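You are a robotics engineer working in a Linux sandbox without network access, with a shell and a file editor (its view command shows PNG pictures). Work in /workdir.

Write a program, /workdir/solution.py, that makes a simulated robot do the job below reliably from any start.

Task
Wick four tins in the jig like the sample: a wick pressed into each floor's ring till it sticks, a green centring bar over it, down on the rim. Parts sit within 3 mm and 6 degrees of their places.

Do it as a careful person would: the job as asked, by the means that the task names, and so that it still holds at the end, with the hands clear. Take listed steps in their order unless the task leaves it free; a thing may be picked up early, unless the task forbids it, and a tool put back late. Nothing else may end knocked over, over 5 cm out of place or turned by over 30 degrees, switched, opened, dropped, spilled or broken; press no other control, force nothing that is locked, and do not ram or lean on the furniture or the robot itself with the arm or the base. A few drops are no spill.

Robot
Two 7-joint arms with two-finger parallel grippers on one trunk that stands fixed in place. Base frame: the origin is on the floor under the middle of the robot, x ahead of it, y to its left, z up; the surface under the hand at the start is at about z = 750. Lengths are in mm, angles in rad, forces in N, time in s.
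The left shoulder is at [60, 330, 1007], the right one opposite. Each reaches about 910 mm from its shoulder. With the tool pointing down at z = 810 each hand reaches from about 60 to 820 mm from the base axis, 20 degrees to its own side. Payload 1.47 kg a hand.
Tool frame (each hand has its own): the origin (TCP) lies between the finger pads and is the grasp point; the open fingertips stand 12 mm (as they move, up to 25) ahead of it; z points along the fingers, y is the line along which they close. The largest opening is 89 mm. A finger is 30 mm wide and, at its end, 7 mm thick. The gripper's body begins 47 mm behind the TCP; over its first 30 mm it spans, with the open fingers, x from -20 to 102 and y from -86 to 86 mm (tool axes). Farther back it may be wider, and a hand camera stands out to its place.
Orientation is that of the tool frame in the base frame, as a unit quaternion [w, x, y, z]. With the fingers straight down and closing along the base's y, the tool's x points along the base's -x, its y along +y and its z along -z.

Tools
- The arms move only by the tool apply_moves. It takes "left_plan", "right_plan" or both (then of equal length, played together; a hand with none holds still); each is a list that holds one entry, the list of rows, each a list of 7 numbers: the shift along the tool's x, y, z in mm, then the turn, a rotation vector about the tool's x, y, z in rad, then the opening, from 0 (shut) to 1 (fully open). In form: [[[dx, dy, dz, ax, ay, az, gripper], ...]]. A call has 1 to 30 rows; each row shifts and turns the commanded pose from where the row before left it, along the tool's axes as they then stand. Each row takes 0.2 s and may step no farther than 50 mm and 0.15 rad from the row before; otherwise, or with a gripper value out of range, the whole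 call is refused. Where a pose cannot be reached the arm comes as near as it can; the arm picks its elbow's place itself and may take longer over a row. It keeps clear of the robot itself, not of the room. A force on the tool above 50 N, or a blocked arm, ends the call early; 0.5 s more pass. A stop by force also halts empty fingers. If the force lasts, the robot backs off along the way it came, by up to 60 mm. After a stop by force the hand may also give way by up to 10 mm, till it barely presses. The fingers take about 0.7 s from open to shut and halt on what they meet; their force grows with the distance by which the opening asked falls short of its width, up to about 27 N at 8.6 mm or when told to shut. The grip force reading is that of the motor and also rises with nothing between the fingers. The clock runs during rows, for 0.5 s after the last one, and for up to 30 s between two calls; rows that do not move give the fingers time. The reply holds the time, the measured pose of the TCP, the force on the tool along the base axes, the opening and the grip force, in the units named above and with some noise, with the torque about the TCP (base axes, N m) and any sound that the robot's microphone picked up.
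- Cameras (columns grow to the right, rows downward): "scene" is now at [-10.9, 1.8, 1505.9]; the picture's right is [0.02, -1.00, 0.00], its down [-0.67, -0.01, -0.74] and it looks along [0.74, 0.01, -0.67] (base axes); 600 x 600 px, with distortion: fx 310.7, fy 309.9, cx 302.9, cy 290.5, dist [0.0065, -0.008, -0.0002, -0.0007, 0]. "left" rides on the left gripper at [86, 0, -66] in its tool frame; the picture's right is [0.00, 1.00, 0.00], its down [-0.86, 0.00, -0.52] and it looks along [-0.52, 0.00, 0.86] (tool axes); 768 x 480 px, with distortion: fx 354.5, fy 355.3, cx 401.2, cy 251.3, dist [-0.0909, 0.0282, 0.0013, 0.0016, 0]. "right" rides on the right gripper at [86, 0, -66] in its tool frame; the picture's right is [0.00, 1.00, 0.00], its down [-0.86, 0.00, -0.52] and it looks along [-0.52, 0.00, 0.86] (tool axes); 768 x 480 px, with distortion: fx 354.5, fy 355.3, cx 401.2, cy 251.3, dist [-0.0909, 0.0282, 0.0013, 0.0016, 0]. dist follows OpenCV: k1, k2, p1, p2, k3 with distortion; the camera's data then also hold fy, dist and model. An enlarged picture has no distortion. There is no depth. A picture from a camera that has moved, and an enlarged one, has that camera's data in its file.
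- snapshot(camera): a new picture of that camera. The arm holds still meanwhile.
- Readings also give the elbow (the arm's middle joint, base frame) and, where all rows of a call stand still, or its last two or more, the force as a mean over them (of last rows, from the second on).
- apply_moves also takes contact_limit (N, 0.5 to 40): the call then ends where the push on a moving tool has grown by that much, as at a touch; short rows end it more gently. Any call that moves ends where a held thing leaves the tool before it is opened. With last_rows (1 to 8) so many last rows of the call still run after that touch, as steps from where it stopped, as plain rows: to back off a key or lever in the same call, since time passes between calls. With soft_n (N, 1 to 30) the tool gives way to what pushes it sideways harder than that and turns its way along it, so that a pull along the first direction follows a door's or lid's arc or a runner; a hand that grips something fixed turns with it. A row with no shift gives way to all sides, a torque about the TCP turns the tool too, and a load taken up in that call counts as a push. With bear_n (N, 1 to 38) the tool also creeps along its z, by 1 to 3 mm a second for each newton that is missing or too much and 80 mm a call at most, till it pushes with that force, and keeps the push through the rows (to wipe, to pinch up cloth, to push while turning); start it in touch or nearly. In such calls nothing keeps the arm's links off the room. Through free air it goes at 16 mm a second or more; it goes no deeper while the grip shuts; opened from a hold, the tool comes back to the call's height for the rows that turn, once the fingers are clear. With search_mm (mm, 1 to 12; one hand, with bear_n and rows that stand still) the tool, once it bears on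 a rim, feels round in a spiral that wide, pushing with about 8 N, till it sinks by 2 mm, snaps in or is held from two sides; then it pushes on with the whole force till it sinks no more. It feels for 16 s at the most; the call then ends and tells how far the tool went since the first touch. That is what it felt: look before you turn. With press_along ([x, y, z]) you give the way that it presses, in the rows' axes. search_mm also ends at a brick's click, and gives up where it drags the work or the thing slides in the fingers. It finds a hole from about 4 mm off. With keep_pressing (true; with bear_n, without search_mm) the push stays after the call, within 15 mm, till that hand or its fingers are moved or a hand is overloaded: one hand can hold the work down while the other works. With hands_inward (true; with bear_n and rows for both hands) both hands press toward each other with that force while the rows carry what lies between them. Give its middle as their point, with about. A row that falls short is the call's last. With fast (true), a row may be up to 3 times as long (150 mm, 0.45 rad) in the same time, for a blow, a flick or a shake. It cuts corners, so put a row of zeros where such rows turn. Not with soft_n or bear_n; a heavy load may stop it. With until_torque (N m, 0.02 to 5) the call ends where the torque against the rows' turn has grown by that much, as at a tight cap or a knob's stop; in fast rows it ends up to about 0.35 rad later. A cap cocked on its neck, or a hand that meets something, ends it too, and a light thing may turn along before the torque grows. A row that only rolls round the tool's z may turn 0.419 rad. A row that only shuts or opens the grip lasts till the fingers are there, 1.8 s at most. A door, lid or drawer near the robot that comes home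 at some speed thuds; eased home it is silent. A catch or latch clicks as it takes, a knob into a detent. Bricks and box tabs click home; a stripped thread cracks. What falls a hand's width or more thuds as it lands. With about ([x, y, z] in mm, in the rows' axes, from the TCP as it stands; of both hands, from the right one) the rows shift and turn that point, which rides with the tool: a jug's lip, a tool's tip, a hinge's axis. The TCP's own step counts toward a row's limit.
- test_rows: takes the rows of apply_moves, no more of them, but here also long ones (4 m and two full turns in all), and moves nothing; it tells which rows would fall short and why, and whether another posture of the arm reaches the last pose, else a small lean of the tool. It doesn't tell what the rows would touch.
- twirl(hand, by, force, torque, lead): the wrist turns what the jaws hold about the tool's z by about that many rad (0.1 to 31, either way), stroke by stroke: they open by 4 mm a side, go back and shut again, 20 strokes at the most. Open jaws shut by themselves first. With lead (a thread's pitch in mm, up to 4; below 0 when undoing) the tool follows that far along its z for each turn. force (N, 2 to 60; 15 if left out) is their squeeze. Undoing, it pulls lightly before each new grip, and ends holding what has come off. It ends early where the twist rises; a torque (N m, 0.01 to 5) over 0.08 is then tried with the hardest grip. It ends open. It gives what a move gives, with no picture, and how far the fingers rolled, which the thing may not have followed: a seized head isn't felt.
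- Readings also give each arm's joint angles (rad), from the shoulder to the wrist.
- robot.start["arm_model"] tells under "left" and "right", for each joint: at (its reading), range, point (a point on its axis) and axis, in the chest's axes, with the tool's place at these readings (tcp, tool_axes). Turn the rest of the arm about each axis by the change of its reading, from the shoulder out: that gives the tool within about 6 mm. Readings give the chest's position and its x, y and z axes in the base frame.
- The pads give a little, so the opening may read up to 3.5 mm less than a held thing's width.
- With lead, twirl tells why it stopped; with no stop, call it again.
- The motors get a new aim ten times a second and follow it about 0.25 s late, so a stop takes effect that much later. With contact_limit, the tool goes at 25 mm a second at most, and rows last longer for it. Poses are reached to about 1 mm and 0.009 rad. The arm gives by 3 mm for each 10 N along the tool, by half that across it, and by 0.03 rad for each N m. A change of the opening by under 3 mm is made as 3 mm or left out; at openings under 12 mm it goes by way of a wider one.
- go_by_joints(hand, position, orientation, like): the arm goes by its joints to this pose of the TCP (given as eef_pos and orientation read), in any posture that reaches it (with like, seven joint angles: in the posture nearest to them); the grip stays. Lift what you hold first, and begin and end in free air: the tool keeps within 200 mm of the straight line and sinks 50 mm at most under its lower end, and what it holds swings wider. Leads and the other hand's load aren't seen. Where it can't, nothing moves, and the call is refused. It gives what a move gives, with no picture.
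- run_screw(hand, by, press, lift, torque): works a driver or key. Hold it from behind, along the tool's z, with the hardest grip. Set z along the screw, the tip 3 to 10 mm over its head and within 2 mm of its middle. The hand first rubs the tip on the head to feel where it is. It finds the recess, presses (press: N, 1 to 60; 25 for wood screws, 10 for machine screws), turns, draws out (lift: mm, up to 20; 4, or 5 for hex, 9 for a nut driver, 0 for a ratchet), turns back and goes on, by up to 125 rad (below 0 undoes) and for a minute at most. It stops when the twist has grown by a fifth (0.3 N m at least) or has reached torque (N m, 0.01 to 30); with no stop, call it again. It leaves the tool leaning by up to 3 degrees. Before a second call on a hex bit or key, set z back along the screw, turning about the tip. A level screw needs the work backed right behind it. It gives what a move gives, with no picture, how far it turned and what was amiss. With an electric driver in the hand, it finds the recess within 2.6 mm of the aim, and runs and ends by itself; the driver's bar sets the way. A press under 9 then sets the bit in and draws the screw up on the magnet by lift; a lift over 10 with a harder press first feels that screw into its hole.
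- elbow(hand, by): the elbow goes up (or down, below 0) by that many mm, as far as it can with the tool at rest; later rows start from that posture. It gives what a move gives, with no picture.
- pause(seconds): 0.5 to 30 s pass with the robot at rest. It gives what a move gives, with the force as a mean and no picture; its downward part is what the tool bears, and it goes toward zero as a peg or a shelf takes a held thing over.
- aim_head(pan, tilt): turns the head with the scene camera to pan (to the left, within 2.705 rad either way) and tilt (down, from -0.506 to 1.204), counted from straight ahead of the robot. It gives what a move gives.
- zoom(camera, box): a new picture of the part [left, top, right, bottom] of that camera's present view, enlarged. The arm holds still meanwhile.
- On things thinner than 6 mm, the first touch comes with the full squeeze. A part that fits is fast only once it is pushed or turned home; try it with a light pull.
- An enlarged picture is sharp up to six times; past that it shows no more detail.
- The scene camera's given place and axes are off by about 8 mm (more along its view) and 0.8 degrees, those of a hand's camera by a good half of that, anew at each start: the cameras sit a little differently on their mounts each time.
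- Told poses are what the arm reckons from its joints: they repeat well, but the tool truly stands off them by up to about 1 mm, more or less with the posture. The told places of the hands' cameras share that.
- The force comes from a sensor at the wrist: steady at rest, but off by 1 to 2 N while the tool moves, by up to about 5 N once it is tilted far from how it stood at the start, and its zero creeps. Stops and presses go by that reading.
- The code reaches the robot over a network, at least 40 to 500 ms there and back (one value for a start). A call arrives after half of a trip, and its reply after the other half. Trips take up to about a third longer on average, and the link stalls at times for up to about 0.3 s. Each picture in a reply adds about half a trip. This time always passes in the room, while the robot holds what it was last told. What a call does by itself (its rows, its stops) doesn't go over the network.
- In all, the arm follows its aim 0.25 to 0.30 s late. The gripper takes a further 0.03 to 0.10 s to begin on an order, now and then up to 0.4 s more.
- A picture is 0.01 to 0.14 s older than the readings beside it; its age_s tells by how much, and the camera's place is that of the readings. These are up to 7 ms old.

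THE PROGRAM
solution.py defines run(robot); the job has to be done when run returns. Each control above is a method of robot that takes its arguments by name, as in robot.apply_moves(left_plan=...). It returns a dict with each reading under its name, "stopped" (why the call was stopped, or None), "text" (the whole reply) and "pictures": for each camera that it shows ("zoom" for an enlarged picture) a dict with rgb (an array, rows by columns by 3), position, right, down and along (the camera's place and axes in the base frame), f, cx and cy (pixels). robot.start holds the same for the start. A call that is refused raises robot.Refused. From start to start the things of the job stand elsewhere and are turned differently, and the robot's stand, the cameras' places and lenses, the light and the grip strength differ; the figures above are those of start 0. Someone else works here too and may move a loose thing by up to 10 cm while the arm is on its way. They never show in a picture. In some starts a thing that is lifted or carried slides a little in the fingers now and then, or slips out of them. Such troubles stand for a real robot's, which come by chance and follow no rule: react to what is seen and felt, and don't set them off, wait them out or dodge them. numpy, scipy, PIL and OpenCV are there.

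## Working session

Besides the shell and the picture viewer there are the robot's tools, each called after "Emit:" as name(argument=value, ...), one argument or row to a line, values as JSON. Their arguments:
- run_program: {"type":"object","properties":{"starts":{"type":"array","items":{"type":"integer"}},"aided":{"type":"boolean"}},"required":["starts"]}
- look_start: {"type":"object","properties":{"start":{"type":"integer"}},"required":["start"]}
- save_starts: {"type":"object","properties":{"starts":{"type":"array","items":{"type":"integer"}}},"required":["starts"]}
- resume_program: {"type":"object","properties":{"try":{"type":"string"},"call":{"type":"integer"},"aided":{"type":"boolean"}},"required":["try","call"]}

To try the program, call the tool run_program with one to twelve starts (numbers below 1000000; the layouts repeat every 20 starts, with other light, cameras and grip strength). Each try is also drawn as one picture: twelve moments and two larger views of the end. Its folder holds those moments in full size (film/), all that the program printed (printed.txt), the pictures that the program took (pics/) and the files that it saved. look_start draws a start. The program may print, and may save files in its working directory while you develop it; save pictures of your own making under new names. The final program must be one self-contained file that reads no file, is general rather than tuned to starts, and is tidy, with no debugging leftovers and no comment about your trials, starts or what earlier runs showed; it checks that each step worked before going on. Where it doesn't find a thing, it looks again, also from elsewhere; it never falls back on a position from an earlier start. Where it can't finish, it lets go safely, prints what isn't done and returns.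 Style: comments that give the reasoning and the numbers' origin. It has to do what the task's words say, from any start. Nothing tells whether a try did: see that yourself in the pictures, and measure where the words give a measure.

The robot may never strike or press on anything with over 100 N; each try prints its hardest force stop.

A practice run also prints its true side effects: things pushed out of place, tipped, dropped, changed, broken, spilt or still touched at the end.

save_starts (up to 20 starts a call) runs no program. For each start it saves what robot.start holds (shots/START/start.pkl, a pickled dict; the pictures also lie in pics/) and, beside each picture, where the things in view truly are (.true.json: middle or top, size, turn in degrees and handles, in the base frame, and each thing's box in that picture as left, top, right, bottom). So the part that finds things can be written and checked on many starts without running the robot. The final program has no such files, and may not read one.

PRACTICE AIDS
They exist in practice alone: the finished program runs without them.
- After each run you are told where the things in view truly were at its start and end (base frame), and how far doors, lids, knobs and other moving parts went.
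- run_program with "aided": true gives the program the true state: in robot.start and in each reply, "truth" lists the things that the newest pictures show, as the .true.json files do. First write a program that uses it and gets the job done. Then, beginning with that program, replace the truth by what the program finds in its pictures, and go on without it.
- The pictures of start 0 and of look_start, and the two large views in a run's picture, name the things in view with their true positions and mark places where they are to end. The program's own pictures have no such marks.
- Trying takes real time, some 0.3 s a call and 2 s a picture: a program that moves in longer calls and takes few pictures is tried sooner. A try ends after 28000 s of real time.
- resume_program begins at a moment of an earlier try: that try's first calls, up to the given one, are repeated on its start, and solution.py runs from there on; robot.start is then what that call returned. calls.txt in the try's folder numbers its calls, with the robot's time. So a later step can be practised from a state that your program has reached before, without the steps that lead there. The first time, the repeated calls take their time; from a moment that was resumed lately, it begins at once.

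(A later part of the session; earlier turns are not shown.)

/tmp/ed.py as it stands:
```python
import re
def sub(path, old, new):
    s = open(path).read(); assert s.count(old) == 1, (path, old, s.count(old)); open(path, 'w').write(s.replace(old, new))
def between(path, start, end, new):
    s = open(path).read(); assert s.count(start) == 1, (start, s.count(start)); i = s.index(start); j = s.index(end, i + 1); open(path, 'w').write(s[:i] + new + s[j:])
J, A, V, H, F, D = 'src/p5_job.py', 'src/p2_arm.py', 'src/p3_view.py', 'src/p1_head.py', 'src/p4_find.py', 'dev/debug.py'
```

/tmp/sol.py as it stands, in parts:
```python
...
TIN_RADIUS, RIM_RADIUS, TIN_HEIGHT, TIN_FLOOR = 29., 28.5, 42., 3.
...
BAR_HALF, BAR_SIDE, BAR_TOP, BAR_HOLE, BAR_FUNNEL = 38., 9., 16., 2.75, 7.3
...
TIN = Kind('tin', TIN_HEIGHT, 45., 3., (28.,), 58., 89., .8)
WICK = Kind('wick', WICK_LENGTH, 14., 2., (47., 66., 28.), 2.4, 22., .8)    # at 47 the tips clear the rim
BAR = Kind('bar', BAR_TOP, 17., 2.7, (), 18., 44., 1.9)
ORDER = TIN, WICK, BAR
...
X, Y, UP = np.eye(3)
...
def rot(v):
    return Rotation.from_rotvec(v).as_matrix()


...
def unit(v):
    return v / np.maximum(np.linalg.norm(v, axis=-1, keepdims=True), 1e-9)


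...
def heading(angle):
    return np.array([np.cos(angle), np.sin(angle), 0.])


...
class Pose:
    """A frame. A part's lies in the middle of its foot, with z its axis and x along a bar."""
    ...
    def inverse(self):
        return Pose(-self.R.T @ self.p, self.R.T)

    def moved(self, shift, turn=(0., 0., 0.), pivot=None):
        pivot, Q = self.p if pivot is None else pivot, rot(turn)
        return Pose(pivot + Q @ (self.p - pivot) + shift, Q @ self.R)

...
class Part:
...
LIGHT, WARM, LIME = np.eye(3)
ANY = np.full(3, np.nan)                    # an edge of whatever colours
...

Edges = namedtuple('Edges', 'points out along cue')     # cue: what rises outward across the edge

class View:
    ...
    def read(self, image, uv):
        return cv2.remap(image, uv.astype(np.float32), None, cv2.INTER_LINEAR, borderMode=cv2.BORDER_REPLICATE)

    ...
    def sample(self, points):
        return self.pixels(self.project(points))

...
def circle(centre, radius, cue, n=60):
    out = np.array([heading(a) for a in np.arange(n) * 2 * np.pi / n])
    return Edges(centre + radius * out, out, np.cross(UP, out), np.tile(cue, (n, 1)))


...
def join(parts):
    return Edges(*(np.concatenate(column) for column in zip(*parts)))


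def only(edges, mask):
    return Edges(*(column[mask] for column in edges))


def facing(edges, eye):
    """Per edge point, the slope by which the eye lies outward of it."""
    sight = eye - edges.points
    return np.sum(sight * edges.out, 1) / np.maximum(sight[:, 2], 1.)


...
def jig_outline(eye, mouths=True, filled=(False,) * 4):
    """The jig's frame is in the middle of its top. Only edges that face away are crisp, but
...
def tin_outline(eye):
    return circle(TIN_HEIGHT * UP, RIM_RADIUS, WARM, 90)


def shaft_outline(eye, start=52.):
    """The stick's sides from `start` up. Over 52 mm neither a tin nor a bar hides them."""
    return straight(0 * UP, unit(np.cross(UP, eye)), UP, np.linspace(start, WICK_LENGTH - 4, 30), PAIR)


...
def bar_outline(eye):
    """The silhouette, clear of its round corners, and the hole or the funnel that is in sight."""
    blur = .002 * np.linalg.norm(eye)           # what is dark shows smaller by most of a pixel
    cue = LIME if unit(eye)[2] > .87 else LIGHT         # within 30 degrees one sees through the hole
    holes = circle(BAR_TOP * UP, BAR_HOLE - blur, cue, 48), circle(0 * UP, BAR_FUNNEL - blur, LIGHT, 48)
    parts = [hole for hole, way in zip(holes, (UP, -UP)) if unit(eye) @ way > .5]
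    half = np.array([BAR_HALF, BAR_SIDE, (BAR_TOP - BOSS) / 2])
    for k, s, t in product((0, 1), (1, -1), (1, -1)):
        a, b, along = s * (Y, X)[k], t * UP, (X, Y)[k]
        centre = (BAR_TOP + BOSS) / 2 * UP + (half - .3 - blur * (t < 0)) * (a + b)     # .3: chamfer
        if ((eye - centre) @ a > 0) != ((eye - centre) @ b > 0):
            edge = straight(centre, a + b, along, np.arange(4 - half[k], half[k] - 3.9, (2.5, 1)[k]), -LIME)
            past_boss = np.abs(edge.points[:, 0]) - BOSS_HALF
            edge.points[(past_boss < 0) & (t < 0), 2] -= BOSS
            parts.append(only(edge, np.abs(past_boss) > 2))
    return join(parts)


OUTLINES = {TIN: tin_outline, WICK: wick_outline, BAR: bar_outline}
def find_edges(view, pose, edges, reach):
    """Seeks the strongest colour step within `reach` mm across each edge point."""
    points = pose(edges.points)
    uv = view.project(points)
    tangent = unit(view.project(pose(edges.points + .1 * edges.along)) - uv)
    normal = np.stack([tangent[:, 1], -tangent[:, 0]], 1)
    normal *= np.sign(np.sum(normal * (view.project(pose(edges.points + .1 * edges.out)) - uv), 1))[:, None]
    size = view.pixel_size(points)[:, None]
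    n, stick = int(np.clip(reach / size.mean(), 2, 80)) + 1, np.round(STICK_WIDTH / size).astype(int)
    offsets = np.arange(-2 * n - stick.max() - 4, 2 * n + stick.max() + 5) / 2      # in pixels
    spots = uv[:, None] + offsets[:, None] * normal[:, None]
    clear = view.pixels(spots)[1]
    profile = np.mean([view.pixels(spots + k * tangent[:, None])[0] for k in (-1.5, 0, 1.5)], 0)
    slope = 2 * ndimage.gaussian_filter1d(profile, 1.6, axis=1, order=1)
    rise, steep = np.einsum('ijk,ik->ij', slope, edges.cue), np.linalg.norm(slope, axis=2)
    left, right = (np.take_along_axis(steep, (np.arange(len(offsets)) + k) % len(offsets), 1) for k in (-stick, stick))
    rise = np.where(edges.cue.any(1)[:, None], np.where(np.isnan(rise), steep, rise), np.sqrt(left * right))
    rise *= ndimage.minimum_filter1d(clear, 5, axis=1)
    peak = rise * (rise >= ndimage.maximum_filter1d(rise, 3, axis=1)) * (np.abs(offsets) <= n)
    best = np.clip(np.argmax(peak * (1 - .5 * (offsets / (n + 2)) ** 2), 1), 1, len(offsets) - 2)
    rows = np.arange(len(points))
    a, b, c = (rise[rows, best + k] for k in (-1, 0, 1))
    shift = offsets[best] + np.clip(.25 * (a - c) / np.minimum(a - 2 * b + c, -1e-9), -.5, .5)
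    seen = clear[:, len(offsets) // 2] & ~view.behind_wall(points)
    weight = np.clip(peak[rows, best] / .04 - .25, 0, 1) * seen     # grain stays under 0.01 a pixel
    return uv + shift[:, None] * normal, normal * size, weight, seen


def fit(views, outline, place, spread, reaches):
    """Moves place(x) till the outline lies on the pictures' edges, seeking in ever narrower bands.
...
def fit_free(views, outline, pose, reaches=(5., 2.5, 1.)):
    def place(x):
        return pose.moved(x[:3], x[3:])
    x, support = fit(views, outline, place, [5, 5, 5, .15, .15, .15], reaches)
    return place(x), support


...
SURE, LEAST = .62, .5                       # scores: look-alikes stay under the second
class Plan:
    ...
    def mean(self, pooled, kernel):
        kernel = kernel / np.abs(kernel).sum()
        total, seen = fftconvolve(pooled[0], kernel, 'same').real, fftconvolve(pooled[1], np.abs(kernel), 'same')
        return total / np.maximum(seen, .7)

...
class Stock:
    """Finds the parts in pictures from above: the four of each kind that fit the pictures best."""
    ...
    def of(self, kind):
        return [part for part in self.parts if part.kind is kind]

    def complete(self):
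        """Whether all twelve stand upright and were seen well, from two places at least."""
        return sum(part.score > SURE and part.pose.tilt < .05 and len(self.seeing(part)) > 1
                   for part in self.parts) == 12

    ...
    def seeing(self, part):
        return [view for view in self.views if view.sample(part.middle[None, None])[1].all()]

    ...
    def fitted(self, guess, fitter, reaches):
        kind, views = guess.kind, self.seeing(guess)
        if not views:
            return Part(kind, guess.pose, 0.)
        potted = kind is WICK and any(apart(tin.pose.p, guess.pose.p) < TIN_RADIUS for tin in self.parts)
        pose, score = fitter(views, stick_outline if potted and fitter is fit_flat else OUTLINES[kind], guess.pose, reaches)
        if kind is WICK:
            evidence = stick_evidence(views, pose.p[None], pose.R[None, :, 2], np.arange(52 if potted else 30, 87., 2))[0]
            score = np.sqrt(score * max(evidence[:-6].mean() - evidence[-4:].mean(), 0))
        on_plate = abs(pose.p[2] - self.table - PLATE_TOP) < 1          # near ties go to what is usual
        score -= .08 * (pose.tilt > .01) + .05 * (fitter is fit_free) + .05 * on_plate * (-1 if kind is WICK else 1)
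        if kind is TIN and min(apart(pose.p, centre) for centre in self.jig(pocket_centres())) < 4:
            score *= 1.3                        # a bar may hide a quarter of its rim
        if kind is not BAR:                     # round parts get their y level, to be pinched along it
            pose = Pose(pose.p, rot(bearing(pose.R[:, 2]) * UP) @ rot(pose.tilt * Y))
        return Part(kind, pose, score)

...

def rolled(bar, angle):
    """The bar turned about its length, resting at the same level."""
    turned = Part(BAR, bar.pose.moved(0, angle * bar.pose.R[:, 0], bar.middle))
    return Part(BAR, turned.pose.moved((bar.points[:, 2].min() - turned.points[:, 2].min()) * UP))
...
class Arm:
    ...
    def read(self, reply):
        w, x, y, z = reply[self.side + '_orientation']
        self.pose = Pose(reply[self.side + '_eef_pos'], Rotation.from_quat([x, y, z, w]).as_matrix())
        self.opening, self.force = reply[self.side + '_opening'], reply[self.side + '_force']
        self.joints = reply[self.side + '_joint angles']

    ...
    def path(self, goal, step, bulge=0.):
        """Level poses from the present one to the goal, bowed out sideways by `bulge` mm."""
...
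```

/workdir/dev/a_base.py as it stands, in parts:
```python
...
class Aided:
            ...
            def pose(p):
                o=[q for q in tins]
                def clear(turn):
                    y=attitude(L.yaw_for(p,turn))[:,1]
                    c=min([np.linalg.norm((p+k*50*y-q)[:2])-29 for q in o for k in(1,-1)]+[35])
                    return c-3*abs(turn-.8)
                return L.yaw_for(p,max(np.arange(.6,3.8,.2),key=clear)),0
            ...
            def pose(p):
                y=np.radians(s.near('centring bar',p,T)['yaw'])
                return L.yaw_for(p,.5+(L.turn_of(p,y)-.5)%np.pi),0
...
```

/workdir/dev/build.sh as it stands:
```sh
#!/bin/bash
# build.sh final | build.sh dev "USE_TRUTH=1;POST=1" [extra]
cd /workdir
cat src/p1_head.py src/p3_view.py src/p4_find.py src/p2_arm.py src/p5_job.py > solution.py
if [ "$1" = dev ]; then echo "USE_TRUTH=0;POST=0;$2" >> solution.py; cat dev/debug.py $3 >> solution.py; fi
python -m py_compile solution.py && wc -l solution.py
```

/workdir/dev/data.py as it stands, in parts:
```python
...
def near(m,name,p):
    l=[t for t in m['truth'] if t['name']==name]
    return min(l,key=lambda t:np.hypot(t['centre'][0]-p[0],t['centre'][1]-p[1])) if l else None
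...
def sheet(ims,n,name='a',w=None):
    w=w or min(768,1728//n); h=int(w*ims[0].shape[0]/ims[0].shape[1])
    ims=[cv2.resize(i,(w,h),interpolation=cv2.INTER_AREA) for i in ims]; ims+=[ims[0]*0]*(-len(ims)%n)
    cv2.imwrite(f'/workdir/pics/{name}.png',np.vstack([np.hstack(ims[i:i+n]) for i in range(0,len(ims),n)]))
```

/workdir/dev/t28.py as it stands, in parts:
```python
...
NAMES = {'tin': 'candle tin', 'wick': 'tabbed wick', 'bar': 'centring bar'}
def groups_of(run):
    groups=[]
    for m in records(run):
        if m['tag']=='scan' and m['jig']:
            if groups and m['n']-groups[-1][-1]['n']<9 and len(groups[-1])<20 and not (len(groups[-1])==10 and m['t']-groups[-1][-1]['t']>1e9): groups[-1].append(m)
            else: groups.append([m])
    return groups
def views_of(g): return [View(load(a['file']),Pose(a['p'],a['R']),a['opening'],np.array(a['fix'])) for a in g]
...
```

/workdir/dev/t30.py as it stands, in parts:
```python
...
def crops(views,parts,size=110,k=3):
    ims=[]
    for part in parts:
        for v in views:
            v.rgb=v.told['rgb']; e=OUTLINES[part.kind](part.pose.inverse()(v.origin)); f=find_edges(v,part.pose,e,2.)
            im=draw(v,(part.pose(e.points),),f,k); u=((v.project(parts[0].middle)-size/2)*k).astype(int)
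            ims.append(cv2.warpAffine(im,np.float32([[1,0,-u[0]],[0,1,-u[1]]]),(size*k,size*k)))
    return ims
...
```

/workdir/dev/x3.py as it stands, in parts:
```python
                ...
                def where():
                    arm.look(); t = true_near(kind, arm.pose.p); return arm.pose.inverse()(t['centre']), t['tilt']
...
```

View /workdir/pics/a.png

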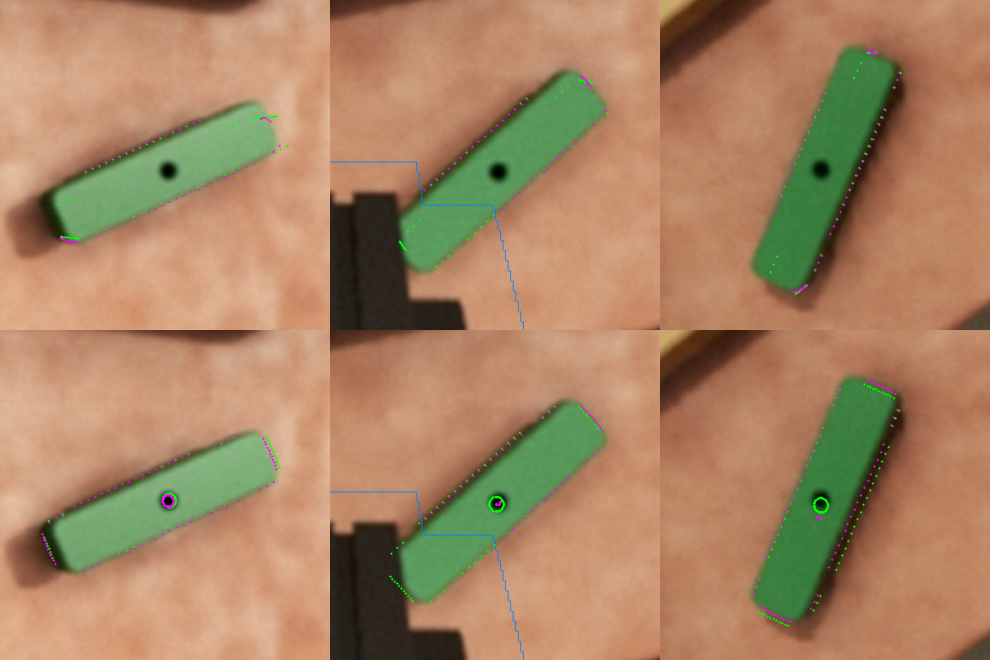

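```bash
cd /workdir; python - <<'E'
exec(open('/tmp/ed.py').read())
sub(V,"""    cue = LIME if unit(eye)[2] > .87 else LIGHT         # within 30 degrees one sees through the hole
""","""    cue = LIGHT + LIME * (unit(eye)[2] > .87)           # within 30 degrees one may see through the hole
""")
sub(V,"""np.einsum('ijk,ik->ij', slope, edges.cue), np""","""np.max(slope * edges.cue[:, None], 2), np""")
sub(V,"""# cue: what rises outward across the edge""","""# cue: what may rise outward across the edge""")
sub(F,"""        on_plate = abs(""","""        if kind is BAR and abs(pose.R[2, 2]) < .5:
            score -= .3 * shows_hole(views, pose)
        on_plate = abs(""")
sub(F,"""def rolled(bar, angle):""","""def shows_hole(views, bar):
    \"\"\"Whether there is a dark spot amid the side that is taken to lie on top, as a share of the views.\"\"\"
    side = BAR_SIDE * np.sign(bar.R[2, 1])
    face = bar([[(x, side, BAR_TOP / 2 + z) for x in range(-6, 7)] for z in range(-4, 5)])
    lights = [view.sample(face)[0] @ LIGHT for view in views]
    return np.mean([np.median(light) - light.min() > .5 for light in lights])


def rolled(bar, angle):""")
E
dev/build.sh final >/dev/null; cp solution.py /tmp/sol.py; python dev/t28.py 065_start16 0 10 20 | grep -v "tin\|wick"; for g in 1 2 3; do python dev/t28.py 064_start15 $g 10 20 | grep "bar"; done
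cat > dev/t31.py <<'E'
import sys; sys.path[:0]=['/tmp','/workdir/dev']
from t30 import *
run,gi=sys.argv[1],int(sys.argv[2])
g=groups_of(run)[gi]; m=g[-1]; jig=Pose(m['jig'][:3],rot(m['jig'][3]*UP)); views=views_of(g)
st=Stock(views,jig); part=max(st.of(TIN),key=lambda p:p.pose.tilt); print(part.pose.p,part.pose.R[:,2]*100,part.score,[t for m in g for t in m['truth'] if t['name']=='candle tin' and t['tilt']][:1])
for v in views: v.rims=[]
vs=st.seeing(part)[:10]; sheet(crops(vs,[part],150,2),5,w=300)
E
python dev/t31.py 065_start11 2
```

```text
10 20 True
  bar  [497.8  32.7 750. ] tilt   0.0/0 err [-2.2  0.7  0. ] score 0.98 seen 4
  bar  [394.7  61.7 750. ] tilt   0.0/0 err [-2.3  0.7  0. ] score 0.96 seen 4
  bar  [476.5 -52.3 750. ] tilt   0.0/0 err [-2.5  0.7  0. ] score 0.96 seen 5
  bar  [408.6 195.9 750. ] tilt   0.0/0 err [-1.4  0.9  0. ] score 0.92 seen 3
20 20 False
  bar  [476.6 -52.2 750. ] tilt   0.0/0 err [-2.4  0.8  0. ] score 0.85 seen 8
  bar  [409.1 196.4 750. ] tilt   0.0/0 err [-0.9  1.4  0. ] score 0.84 seen 7
  bar  [498.   32.5 750. ] tilt   0.0/0 err [-2.   0.5  0. ] score 0.83 seen 10
  bar  [395.6  61.5 750. ] tilt   0.0/0 err [-1.4  0.5  0. ] score 0.70 seen 9
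  bar  [ 419.1 -174.6  748.2] tilt   0.0/0 err [ 0.1  0.4 -1.8] score 0.98 seen 5
  bar  [561.2 150.6 796.2] tilt   0.0/0 err [ 1.2  0.6 -1.8] score 0.92 seen 3
  bar  [467.3 152.6 796.2] tilt   0.0/0 err [ 0.3  0.6 -1.8] score 0.85 seen 4
  bar  [526.7 -42.9 757.2] tilt  90.0/90 err [ 0.8 -0.4 -1.8] score 0.85 seen 5
  bar  [ 419.  -174.6  748.2] tilt   0.0/0 err [ 0.   0.4 -1.8] score 0.99 seen 8
  bar  [467.1 152.6 796.2] tilt   0.0/0 err [ 0.1  0.6 -1.8] score 0.84 seen 9
  bar  [560.9 150.9 796.2] tilt   0.0/0 err [ 0.9  0.9 -1.8] score 0.83 seen 9
  bar  [526.  -43.  758.9] tilt  90.8/90 err [ 0.2 -0.5 -0.2] score 0.71 seen 10
  bar  [ 419.  -174.6  748.2] tilt   0.0/0 err [ 0.   0.4 -1.8] score 0.99 seen 5
  bar  [561.  150.5 796.2] tilt   0.0/0 err [ 1.   0.5 -1.8] score 0.93 seen 3
  bar  [467.4 152.6 796.2] tilt   0.0/0 err [ 0.4  0.6 -1.8] score 0.85 seen 4
  bar  [500.4 -65.3 757.6] tilt  86.1/90 err [ 0.5 -0.4 -0.9] score 0.70 seen 5
  bar  [ 418.9 -174.7  748.2] tilt   0.0/0 err [-0.1  0.3 -1.8] score 0.99 seen 8
  bar  [561.  150.8 796.2] tilt   0.0/0 err [ 1.   0.8 -1.8] score 0.85 seen 9
  bar  [467.1 152.6 796.2] tilt   0.0/0 err [ 0.1  0.6 -1.8] score 0.85 seen 9
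  bar  [500.6 -65.7 757.2] tilt  90.0/90 err [ 0.6 -0.8 -1.8] score 0.68 seen 10
  bar  [ 419.1 -174.7  748.2] tilt   0.0/0 err [ 0.1  0.3 -1.8] score 0.99 seen 5
  bar  [561.  150.6 796.2] tilt   0.0/0 err [ 1.   0.6 -1.8] score 0.91 seen 3
  bar  [467.3 152.4 796.2] tilt   0.0/0 err [ 0.3  0.4 -1.8] score 0.85 seen 4
  bar  [494.3 -60.3 758.8] tilt  89.5/90 err [-0.1  0.4 -0.2] score 0.71 seen 5
  bar  [ 419.  -174.7  748.2] tilt   0.0/0 err [ 0.   0.3 -1.8] score 1.00 seen 8
  bar  [467.  152.4 796.2] tilt   0.0/0 err [ 0.   0.4 -1.8] score 0.85 seen 9
  bar  [561.  150.8 796.2] tilt   0.0/0 err [ 1.   0.8 -1.8] score 0.84 seen 8
  bar  [494.2 -60.6 758.4] tilt  87.8/90 err [-0.2  0.1 -0.3] score 0.72 seen 10
[453.8 287.5 755. ] [-23.8  16.1  95.8] 0.6144246803937543 [{'name': 'candle tin', 'centre': [449.0, 289.0, 781.0], 'size': [58.0, 58.0, 42.0], 'yaw': -145.0, 'tilt': 27, 'foot_top_z': [747.0, 816.0]}]
```

View /workdir/pics/a.png

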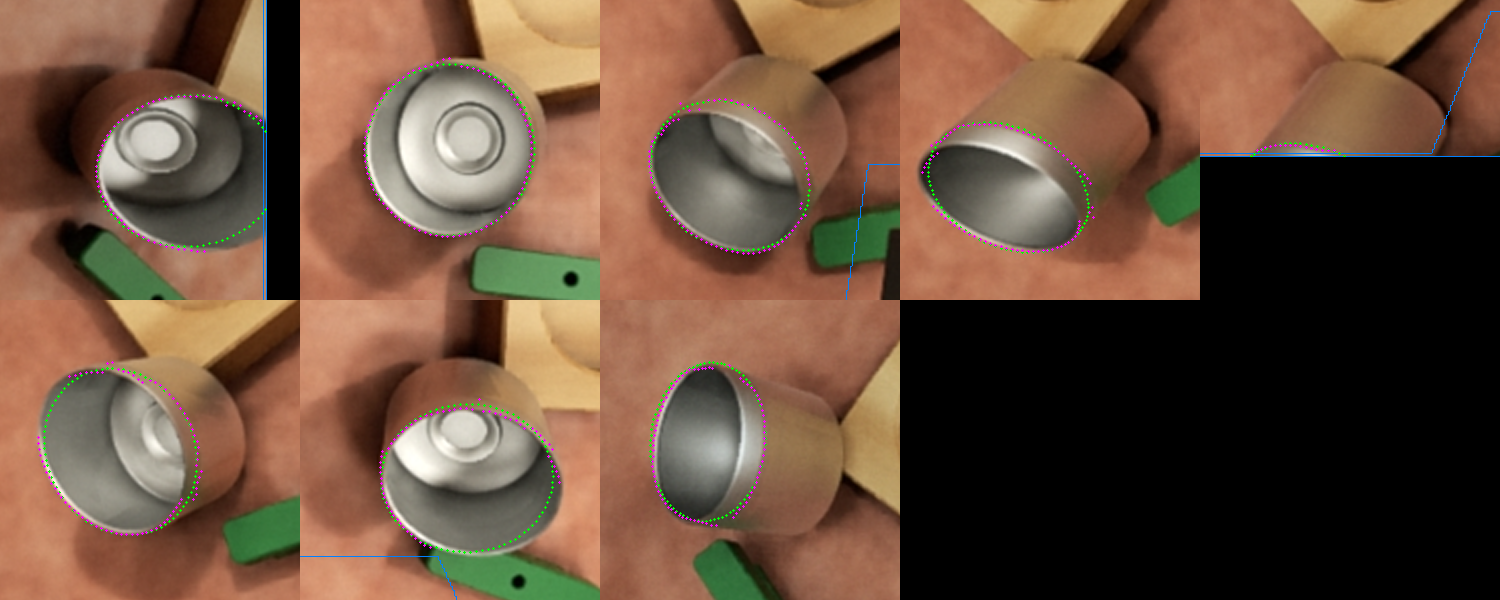

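```bash
cd /workdir; python - <<'E'
exec(open('/tmp/ed.py').read())
sub(F,"""    return np.mean([np.median(light) - light.min() > .5 for light in lights])""","""    return np.mean([np.max(np.median(light, 1) - light.min(1)) > .5 for light in lights])""")
E
dev/build.sh final >/dev/null; cp solution.py /tmp/sol.py; for g in 2 3; do python dev/t28.py 064_start15 $g 10 | grep "bar.*/90"; done
cat > dev/t32.py <<'E'
import sys; sys.path[:0]=['/tmp','/workdir/dev']
from t30 import *
import sol
def cases():
    for run in ('065_start11','065_start12'):
        seen=set()
        for g in groups_of(run):
            t=[t for m in g for t in m['truth'] if t['name']=='candle tin' and t['tilt']>3][:1]
            if t and tuple(t[0]['centre']) not in seen: seen.add(tuple(t[0]['centre'])); yield run,g,t[0]
def o1(eye):
    rim=circle(TIN_HEIGHT*UP,RIM_RADIUS,WARM,90); near=facing(rim,eye)>.25
    return Edges(rim.points-near[:,None]*(rim.out*1.),rim.out,rim.along,np.where(near[:,None],ANY,rim.cue))
def o2(eye):
    rim=circle(TIN_HEIGHT*UP,RIM_RADIUS,WARM,90); return only(rim,facing(rim,eye)<.25)
for run,g,t in cases():
    m=g[-1]; jig=Pose(m['jig'][:3],rot(m['jig'][3]*UP))
    for n in (10,20):
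        views=views_of(g[:n]); c=np.array(t['centre']); print(run,n,t['centre'],t['tilt'])
        vs=[v for v in views if v.sample(c[None,None])[1].all()]
        for o in (tin_outline,o1,o2):
            res=[]
            for a in range(8):
                g0=Pose(c-21*UP).moved(0,.45*heading(a*np.pi/4),c); pose,s=fit_free(vs,o,g0,(8.,5.,3.,2.)); res.append((round(s,2),round(np.degrees(pose.tilt)),Part(TIN,pose).middle-c))
            print('   ',o.__name__[:3],sorted(res,key=lambda r:-r[0])[:3])
E
python dev/t32.py | sed 's/np.float64//g; s/array//g'
```

```text
  bar  [500.8 -65.5 757.2] tilt  90.0/90 err [ 0.9 -0.6 -1.8] score 0.84 seen 5
  bar  [495.  -60.5 757.2] tilt  90.0/90 err [ 0.5  0.3 -1.8] score 0.79 seen 5
065_start11 10 [449.0, 289.0, 781.0] 27
    tin [((0.91), 24, ([-0. ,  0.4, -1.5])), ((0.91), 24, ([ 0.2,  0.4, -1.4])), ((0.83), 18, ([ 0.6,  2.3, -5.5]))]
    o1 [((0.94), 25, ([ 0.2,  0.5, -1.6])), ((0.94), 26, ([ 0.4,  0.6, -1.5])), ((0.73), 19, ([ 0.7,  2.6, -6.2]))]
    o2 [((0.97), 25, ([ 0.2,  0.6, -1.4])), ((0.96), 25, ([ 0.2,  0.4, -1.1])), ((0.95), 25, ([-0.1,  0.3, -0.9]))]
065_start11 20 [449.0, 289.0, 781.0] 27
    tin [((0.87), 25, ([ 0.3,  0.3, -1.2])), ((0.87), 25, ([ 0.4,  0.3, -1.2])), ((0.76), 18, ([ 0.6,  2. , -5.6]))]
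    o1 [((0.91), 26, ([ 0.5,  0.3, -1.3])), ((0.91), 26, ([ 0.6,  0.3, -1.2])), ((0.89), 24, ([ 0.4,  0.6, -2.1]))]
    o2 [((0.9), 26, ([ 0.2,  0.2, -0.7])), ((0.9), 26, ([ 0.3,  0.2, -0.7])), ((0.9), 26, ([ 0.4,  0.4, -0.8]))]
065_start12 10 [585.0, 304.0, 783.0] 33
    tin [((0.87), 24, ([ 1.1,  1.9, -6.8])), ((0.86), 24, ([ 0.8,  1.8, -6.8])), ((0.85), 24, ([ 0.4,  1.9, -7. ]))]
    o1 [((0.96), 32, ([ 0.1,  1.2, -2.5])), ((0.8), 26, ([ 1.4,  2.2, -7.2])), ((0.6), 22, ([-0.6,  2.1, -5.2]))]
    o2 [((0.96), 29, ([ 0.3,  1.5, -4.1])), ((0.94), 28, ([ 0.2,  1.6, -4.6])), ((0.93), 28, ([ 0.7,  1.7, -5. ]))]
065_start12 20 [585.0, 304.0, 783.0] 33
    tin [((0.78), 24, ([ 0.3,  2. , -7.4])), ((0.77), 24, ([ 0.6,  2.1, -7.3])), ((0.76), 24, ([ 0.2,  1.9, -7.3]))]
    o1 [((0.93), 32, ([ 0. ,  1.4, -2.8])), ((0.75), 24, ([ 0.9,  2.3, -7.5])), ((0.68), 24, ([ 0. ,  1.8, -7.2]))]
    o2 [((0.93), 31, ([-0. ,  1.6, -3.3])), ((0.92), 32, ([ 0.1,  1.6, -3.2])), ((0.92), 31, ([ 0.2,  1.7, -3.5]))]
065_start12 10 [573.0, 309.0, 782.0] 28
    tin [((0.81), 28, ([ 0.5,  0.6, -2.5])), ((0.8), 21, ([ 1.5,  1.4, -6.6])), ((0.79), 19, ([ 0.4,  1.7, -7.4]))]
    o1 [((0.96), 28, ([ 0.5,  0.5, -2.8])), ((0.94), 27, ([ 0.4,  0.5, -2.7])), ((0.78), 22, ([ 1.8,  1.6, -7.1]))]
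    o2 [((0.96), 26, ([ 0.8,  0.7, -3.7])), ((0.95), 26, ([ 0.6,  0.8, -3.8])), ((0.95), 25, ([ 1. ,  0.8, -4.2]))]
065_start12 20 [573.0, 309.0, 782.0] 28
    tin [((0.79), 28, ([ 0.3,  0.9, -2.9])), ((0.74), 20, ([ 1.1,  1.7, -7. ])), ((0.72), 20, ([ 1.3,  1.6, -6.9]))]
    o1 [((0.89), 27, ([ 0.2,  0.9, -3.1])), ((0.89), 27, ([ 0.3,  0.9, -3. ])), ((0.7), 21, ([ 1.5,  1.5, -7. ]))]
    o2 [((0.9), 27, ([ 0.3,  1. , -3.2])), ((0.9), 27, ([ 0.4,  1. , -3.2])), ((0.9), 27, ([ 0.5,  1. , -3.3]))]
```

```bash
cd /workdir; python - <<'E'
exec(open('/tmp/ed.py').read())
sub(V,"""def shaft_outline(""","""def far_rim_outline(eye):
    \"\"\"From afar, the lower edge of the grey lip would be taken for the rim's near side.\"\"\"
    rim = tin_outline(eye)
    return only(rim, facing(rim, eye) < .25)


def shaft_outline(""")
sub(F,"""        pose, score = fitter(views, stick_outline if potted and fitter is fit_flat else OUTLINES[kind], guess.pose, reaches)
""","""        outline = {**OUTLINES, TIN: far_rim_outline}[kind]
        pose, score = fitter(views, stick_outline if potted and fitter is fit_flat else outline, guess.pose, reaches)
""")
E
dev/build.sh final >/dev/null; cp solution.py /tmp/sol.py
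cat > dev/t33.py <<'E'
"""t33 RUN[:groups]…: finder against the truth"""
import os; os.environ['OMP_NUM_THREADS']=os.environ['OPENBLAS_NUM_THREADS']='1'
import sys; sys.path[:0]=['/tmp','/workdir/dev']
from t28 import *
cv2.setNumThreads(1)
class S(Stock):
    def find(self,kind):
        r=Stock.find(self,kind); self.__dict__.setdefault('all',{})[kind]=r; return r
for arg in sys.argv[1:]:
    run,_,which=arg.partition(':'); G=groups_of(run)
    for gi in (range(len(G)) if which=='all' else [int(k) for k in which.split(',')] if which else (0,len(G)-1)):
        g=G[gi]; m=g[-1]; jig=Pose(m['jig'][:3],rot(m['jig'][3]*UP)); views=views_of(g)
        truth={tuple(t['centre']):t for m in g for t in m['truth']}.values()
        st=S(views[:10],jig); s=f"{run[:13]}:{gi} "
        if not st.complete() and len(views)>10: st=S(views,jig); s+=f'{len(views)}v '
        s+='' if st.complete() else 'INC '
        for kind in ORDER:
            good,false,odd=[],[0],''
            for k,p in enumerate(st.all[kind]):
                t=min((t for t in truth if t['name']==NAMES[kind.name]),key=lambda t:np.linalg.norm(t['centre']-p.middle))
                e=p.middle-t['centre']+[0,0,772-jig.p[2]]
                if np.linalg.norm(e)<5 and abs(np.degrees(p.pose.tilt)-t['tilt'])<(2.8 if t['tilt']==0 else 6):
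                    good.append(p.score); odd+=f" (t{t['tilt']} {p.score:.2f})" if t['tilt']>2 else ''
                else:
                    false.append(p.score); odd+=f" WRONG[{p.pose.p} t{np.degrees(p.pose.tilt):.0f}/{t['tilt']} e{e} {p.score:.2f}]" if k<4 and p.score>LEAST else ''
            s+=f"| {kind.name} {len(good)} {min(good+[9]):.2f}/{max(false):.2f}{odd} "
        print(s,flush=True)
E
(python dev/t33.py 065_start11:0,2 065_start12:all 063_start15 063_start19 063_start5 > /tmp/a.txt 2>&1 &  python dev/t33.py 065_start16:all 063_start59 058_start13 058_start3 057_start10 057_start4 057_start6 056_start8 > /tmp/b.txt 2>&1; wait); cat /tmp/a.txt /tmp/b.txt
```

```text
065_start11:0 | tin 4 0.90/0.15 | wick 4 0.83/0.25 | bar 4 0.98/0.42 
065_start11:2 20v INC | tin 4 0.77/0.13 (t27 0.77) | wick 4 0.85/0.09 | bar 4 0.95/0.40 
065_start12:0 | tin 4 0.99/0.29 | wick 4 0.89/0.06 | bar 4 0.94/0.41 
065_start12:1 | tin 4 0.99/0.26 | wick 4 0.89/0.13 | bar 4 0.94/0.38 
065_start12:2 | tin 4 0.97/0.32 | wick 4 0.87/0.08 | bar 4 0.94/0.41 
065_start12:3 | tin 4 0.99/0.26 | wick 4 0.92/0.28 | bar 4 0.94/0.35 
065_start12:4 | tin 4 0.98/0.28 | wick 4 0.90/0.21 | bar 4 0.94/0.36 
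065_start12:5 | tin 4 0.98/0.24 | wick 4 0.87/0.06 | bar 4 0.95/0.37 
065_start12:6 | tin 4 0.93/0.28 | wick 4 0.83/0.35 | bar 4 0.95/0.36 
065_start12:7 | tin 4 0.96/0.32 | wick 4 0.88/0.07 | bar 4 0.94/0.35 
065_start12:8 | tin 4 0.99/0.31 | wick 4 0.88/0.05 | bar 4 0.94/0.43 
065_start12:9 20v INC | tin 3 0.97/0.73 WRONG[[585.8 296.7 758.3] t26/33 e[ 0.3  2.  -4. ] 0.73] | wick 4 0.84/0.49 | bar 4 0.92/0.41 
065_start12:10 20v INC | tin 3 0.98/0.65 WRONG[[585.5 297.4 756.9] t25/33 e[ 0.1  2.2 -5.1] 0.65] | wick 4 0.86/0.09 | bar 4 0.89/0.39 
065_start12:11 20v INC | tin 3 0.99/0.69 WRONG[[585.7 297.2 757.3] t25/33 e[ 0.4  2.1 -4.8] 0.69] | wick 4 0.86/0.10 | bar 4 0.90/0.41 
065_start12:12 20v INC | tin 3 1.00/0.70 WRONG[[585.8 297.  757.4] t25/33 e[ 0.4  1.9 -4.7] 0.70] | wick 4 0.83/0.45 | bar 4 0.87/0.36 
065_start12:13 | tin 4 0.96/0.30 | wick 4 0.90/0.11 | bar 4 0.94/0.41 
065_start12:14 | tin 4 0.99/0.31 | wick 4 0.89/0.10 | bar 4 0.94/0.36 
065_start12:15 | tin 4 1.00/0.31 | wick 4 0.87/0.14 | bar 4 0.93/0.42 
065_start12:16 20v INC | tin 4 0.74/0.15 (t28 0.74) | wick 4 0.81/0.36 | bar 4 0.88/0.40 
065_start12:17 | tin 4 0.99/0.28 | wick 4 0.86/0.05 | bar 4 0.94/0.41 
065_start12:18 | tin 4 1.24/0.27 | wick 4 0.84/0.50 | bar 4 0.94/0.36 
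065_start12:19 | tin 4 0.93/0.29 | wick 4 0.77/0.47 | bar 4 0.82/0.40 
065_start12:20 | tin 4 0.83/0.33 | wick 4 0.75/0.48 | bar 4 0.82/0.40 
065_start12:21 | tin 4 0.95/0.33 | wick 4 0.75/0.44 | bar 4 0.83/0.40 
063_start15:0 20v | tin 4 0.99/0.15 | wick 4 0.82/0.10 | bar 4 0.97/0.35 
063_start15:8 | tin 4 0.92/0.00 | wick 4 0.77/0.44 | bar 4 0.83/0.41 
063_start19:0 | tin 4 0.94/0.14 | wick 4 0.78/0.08 | bar 4 0.98/0.50 
063_start19:2 | tin 4 0.94/0.15 | wick 4 0.78/0.58 | bar 4 0.85/0.38 
063_start5:0 | tin 4 0.91/0.21 | wick 4 0.88/0.12 | bar 4 0.99/0.52 
063_start5:3 | tin 4 0.98/0.24 | wick 4 0.78/0.50 | bar 4 0.84/0.44 
065_start16:0 | tin 4 0.81/0.13 | wick 4 0.69/0.11 | bar 4 0.92/0.42 
065_start16:1 | tin 4 0.84/0.31 | wick 4 0.74/0.10 | bar 4 0.96/0.40 
065_start16:2 INC | tin 3 0.84/0.81 WRONG[[450.4 592.  751.1] t4/0 e[0.2 1.2 1. ] 0.81] | wick 4 0.67/0.09 | bar 4 0.99/0.39 
065_start16:3 INC | tin 3 0.86/0.82 WRONG[[449.9 592.1 750.8] t3/0 e[-0.1  1.4  0.7] 0.82] | wick 4 0.73/0.17 | bar 4 0.87/0.39 
065_start16:4 INC | tin 3 0.92/0.79 WRONG[[450.  592.3 750.6] t4/0 e[-0.1  1.3  0.6] 0.79] | wick 4 0.69/0.09 | bar 4 0.99/0.43 
065_start16:5 | tin 4 0.85/0.31 | wick 4 0.72/0.24 | bar 4 0.93/0.41 
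065_start16:6 | tin 4 0.88/0.31 | wick 4 0.71/0.11 | bar 4 0.96/0.41 
065_start16:7 | tin 4 0.88/0.08 | wick 4 0.71/0.25 | bar 4 0.91/0.45 
065_start16:8 | tin 4 1.13/0.31 | wick 4 0.70/0.27 | bar 4 0.96/0.43 
065_start16:9 20v INC | tin 4 1.04/0.00 | wick 4 0.58/0.40 (t34 0.72) | bar 4 0.68/0.35 
065_start16:10 | tin 4 1.15/0.00 | wick 4 0.71/0.30 | bar 4 0.95/0.43 
065_start16:11 | tin 4 0.81/0.31 | wick 4 0.74/0.42 | bar 4 0.76/0.37 
065_start16:12 | tin 4 0.76/0.31 | wick 4 0.70/0.40 | bar 4 0.75/0.38 
063_start59:0 | tin 4 0.97/0.18 | wick 4 0.83/0.25 | bar 4 1.00/0.56 
063_start59:3 | tin 4 0.94/0.25 | wick 4 0.77/0.55 | bar 4 0.85/0.39 
058_start13:0 | tin 4 0.87/0.17 | wick 4 0.83/0.32 | bar 4 0.99/0.48 
058_start13:2 | tin 4 0.91/0.00 | wick 4 0.63/0.45 | bar 4 0.86/0.40 
058_start3:0 | tin 4 0.79/0.17 | wick 4 0.86/0.34 | bar 4 0.96/0.39 
058_start3:3 | tin 4 0.78/0.24 | wick 4 0.63/0.47 | bar 4 0.73/0.42 
057_start10:0 | tin 4 1.00/0.13 | wick 4 0.76/0.39 | bar 4 0.98/0.42 
057_start10:1 | tin 4 0.95/0.00 | wick 4 0.79/0.42 | bar 4 0.79/0.39 
057_start4:0 | tin 4 0.95/0.10 | wick 4 0.76/0.34 | bar 4 0.96/0.44 
057_start4:1 | tin 4 0.96/0.04 | wick 4 0.81/0.46 | bar 4 0.82/0.43 
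057_start6:0 | tin 4 0.84/0.36 | wick 4 0.88/0.06 | bar 4 0.92/0.37 
057_start6:1 | tin 4 0.92/0.38 | wick 4 0.80/0.48 | bar 4 0.69/0.39 
056_start8:0 | tin 4 0.85/0.26 | wick 4 0.71/0.12 | bar 4 0.94/0.47 
056_start8:0 | tin 4 0.85/0.26 | wick 4 0.71/0.12 | bar 4 0.94/0.47 
```

```bash
cd /workdir; cat > dev/t34.py <<'E'
import sys; sys.path[:0]=['/tmp','/workdir/dev']
from t28 import *
run,gi=sys.argv[1],int(sys.argv[2])
g=groups_of(run)[gi]; m=g[-1]; jig=Pose(m['jig'][:3],rot(m['jig'][3]*UP)); views=views_of(g)
st=Stock(views,jig); print([round(float(p.score),2) for p in st.parts])
def moved(e,pose): return Edges(pose(e.points),e.out@pose.R.T,e.along@pose.R.T,e.cue)
for it in range(2):
  for v,a in zip(views,g):
    def scene(eye):
        ps=[(p.pose,{**OUTLINES,TIN:far_rim_outline}[p.kind]) for p in st.parts if p.kind is not WICK and v in st.seeing(p)]+[(jig,lambda e: jig_outline(e,False))]
        return join([moved(o(pose.inverse()(eye)),pose) for pose,o in ps])
    x,s=fit([v],scene,lambda x: Pose(0*UP).moved(x[:3],x[3]*UP,v.origin),[2,2,2,.005],(4.,2.,1.))
    if it==0: print(a['side'][0],a['p'],x[:3],round(x[3]*1e3,1),round(s,2))
    v.origin=v.origin-x[:3]; v.axes=v.axes@rot(x[3]*UP)
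  st=Stock(views,jig); print([round(float(p.score),2) for p in st.parts])
E
python dev/t34.py 065_start16 0
```

```text
[0.91, 0.85, 0.8, 0.78, 0.62, 0.62, 0.54, 0.52, 0.85, 0.84, 0.83, 0.7]
l [500.3 598.7 938.7] [-1.2 -1.8  0.6] -1.4 0.55
l [333.1 544.1 938.4] [-0.9 -0.8 -0.6] -2.9 0.93
l [334.9 354.9 940.2] [-0.8  0.9  0.3] -3.7 0.79
l [515.3 347.6 938.7] [-0.3  0.  -0.2] -2.1 0.85
l [415.7 247.9 939.9] [-0.2  0.1 -0.7] -2.3 0.88
l [547.1 180.9 940.1] [ 0.3 -0.2 -0.2] -2.7 0.91
l [579.   47.9 939.8] [ 0.9 -0.   0.7] -1.4 0.95
l [342.  113.6 939. ] [0.1 0.1 0.5] -4.1 0.85
l [388.8 -60.5 940.2] [-0.1 -1.   1.7] -3.5 0.97
l [544.1 -84.8 939.6] [ 1.1 -0.   0.8] -2.3 0.35
l [458.2 109.4 939.1] [ 0.1 -0.1  0.4] -3.3 0.93
l [594.6 264.5 939.2] [0.1 0.2 0. ] -1.2 0.88
l [294.5 242.4 938.9] [0.3 1.2 1.5] -1.3 0.83
l [445.9 458.  938.5] [-0.3  0.5  0.1] -0.3 0.81
l [575.9 477.8 939. ] [-0.3  0.2 -0.7] 1.7 0.88
l [416.4 690.8 938. ] [-0.5 -0.9 -0.4] -1.5 0.45
r [477.4 149.3 937.3] [ 2.4 -1.1  0.5] 2.5 0.93
r [598.2 -77.5 938.2] [ 3.  -1.1  0.4] 1.2 0.88
r [296.8 -70.2 938.8] [ 2.1 -1.8  0.9] 6.0 1.0
r [ 455.6 -239.4  940.2] [ 3.8 -1.6 -0.2] 3.5 0.94
[1.0, 1.0, 1.0, 1.0, 0.88, 0.87, 0.85, 0.85, 1.0, 0.99, 0.98, 0.97]
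[1.0, 1.0, 1.0, 1.0, 0.88, 0.87, 0.86, 0.85, 1.0, 0.99, 0.98, 0.98]
```

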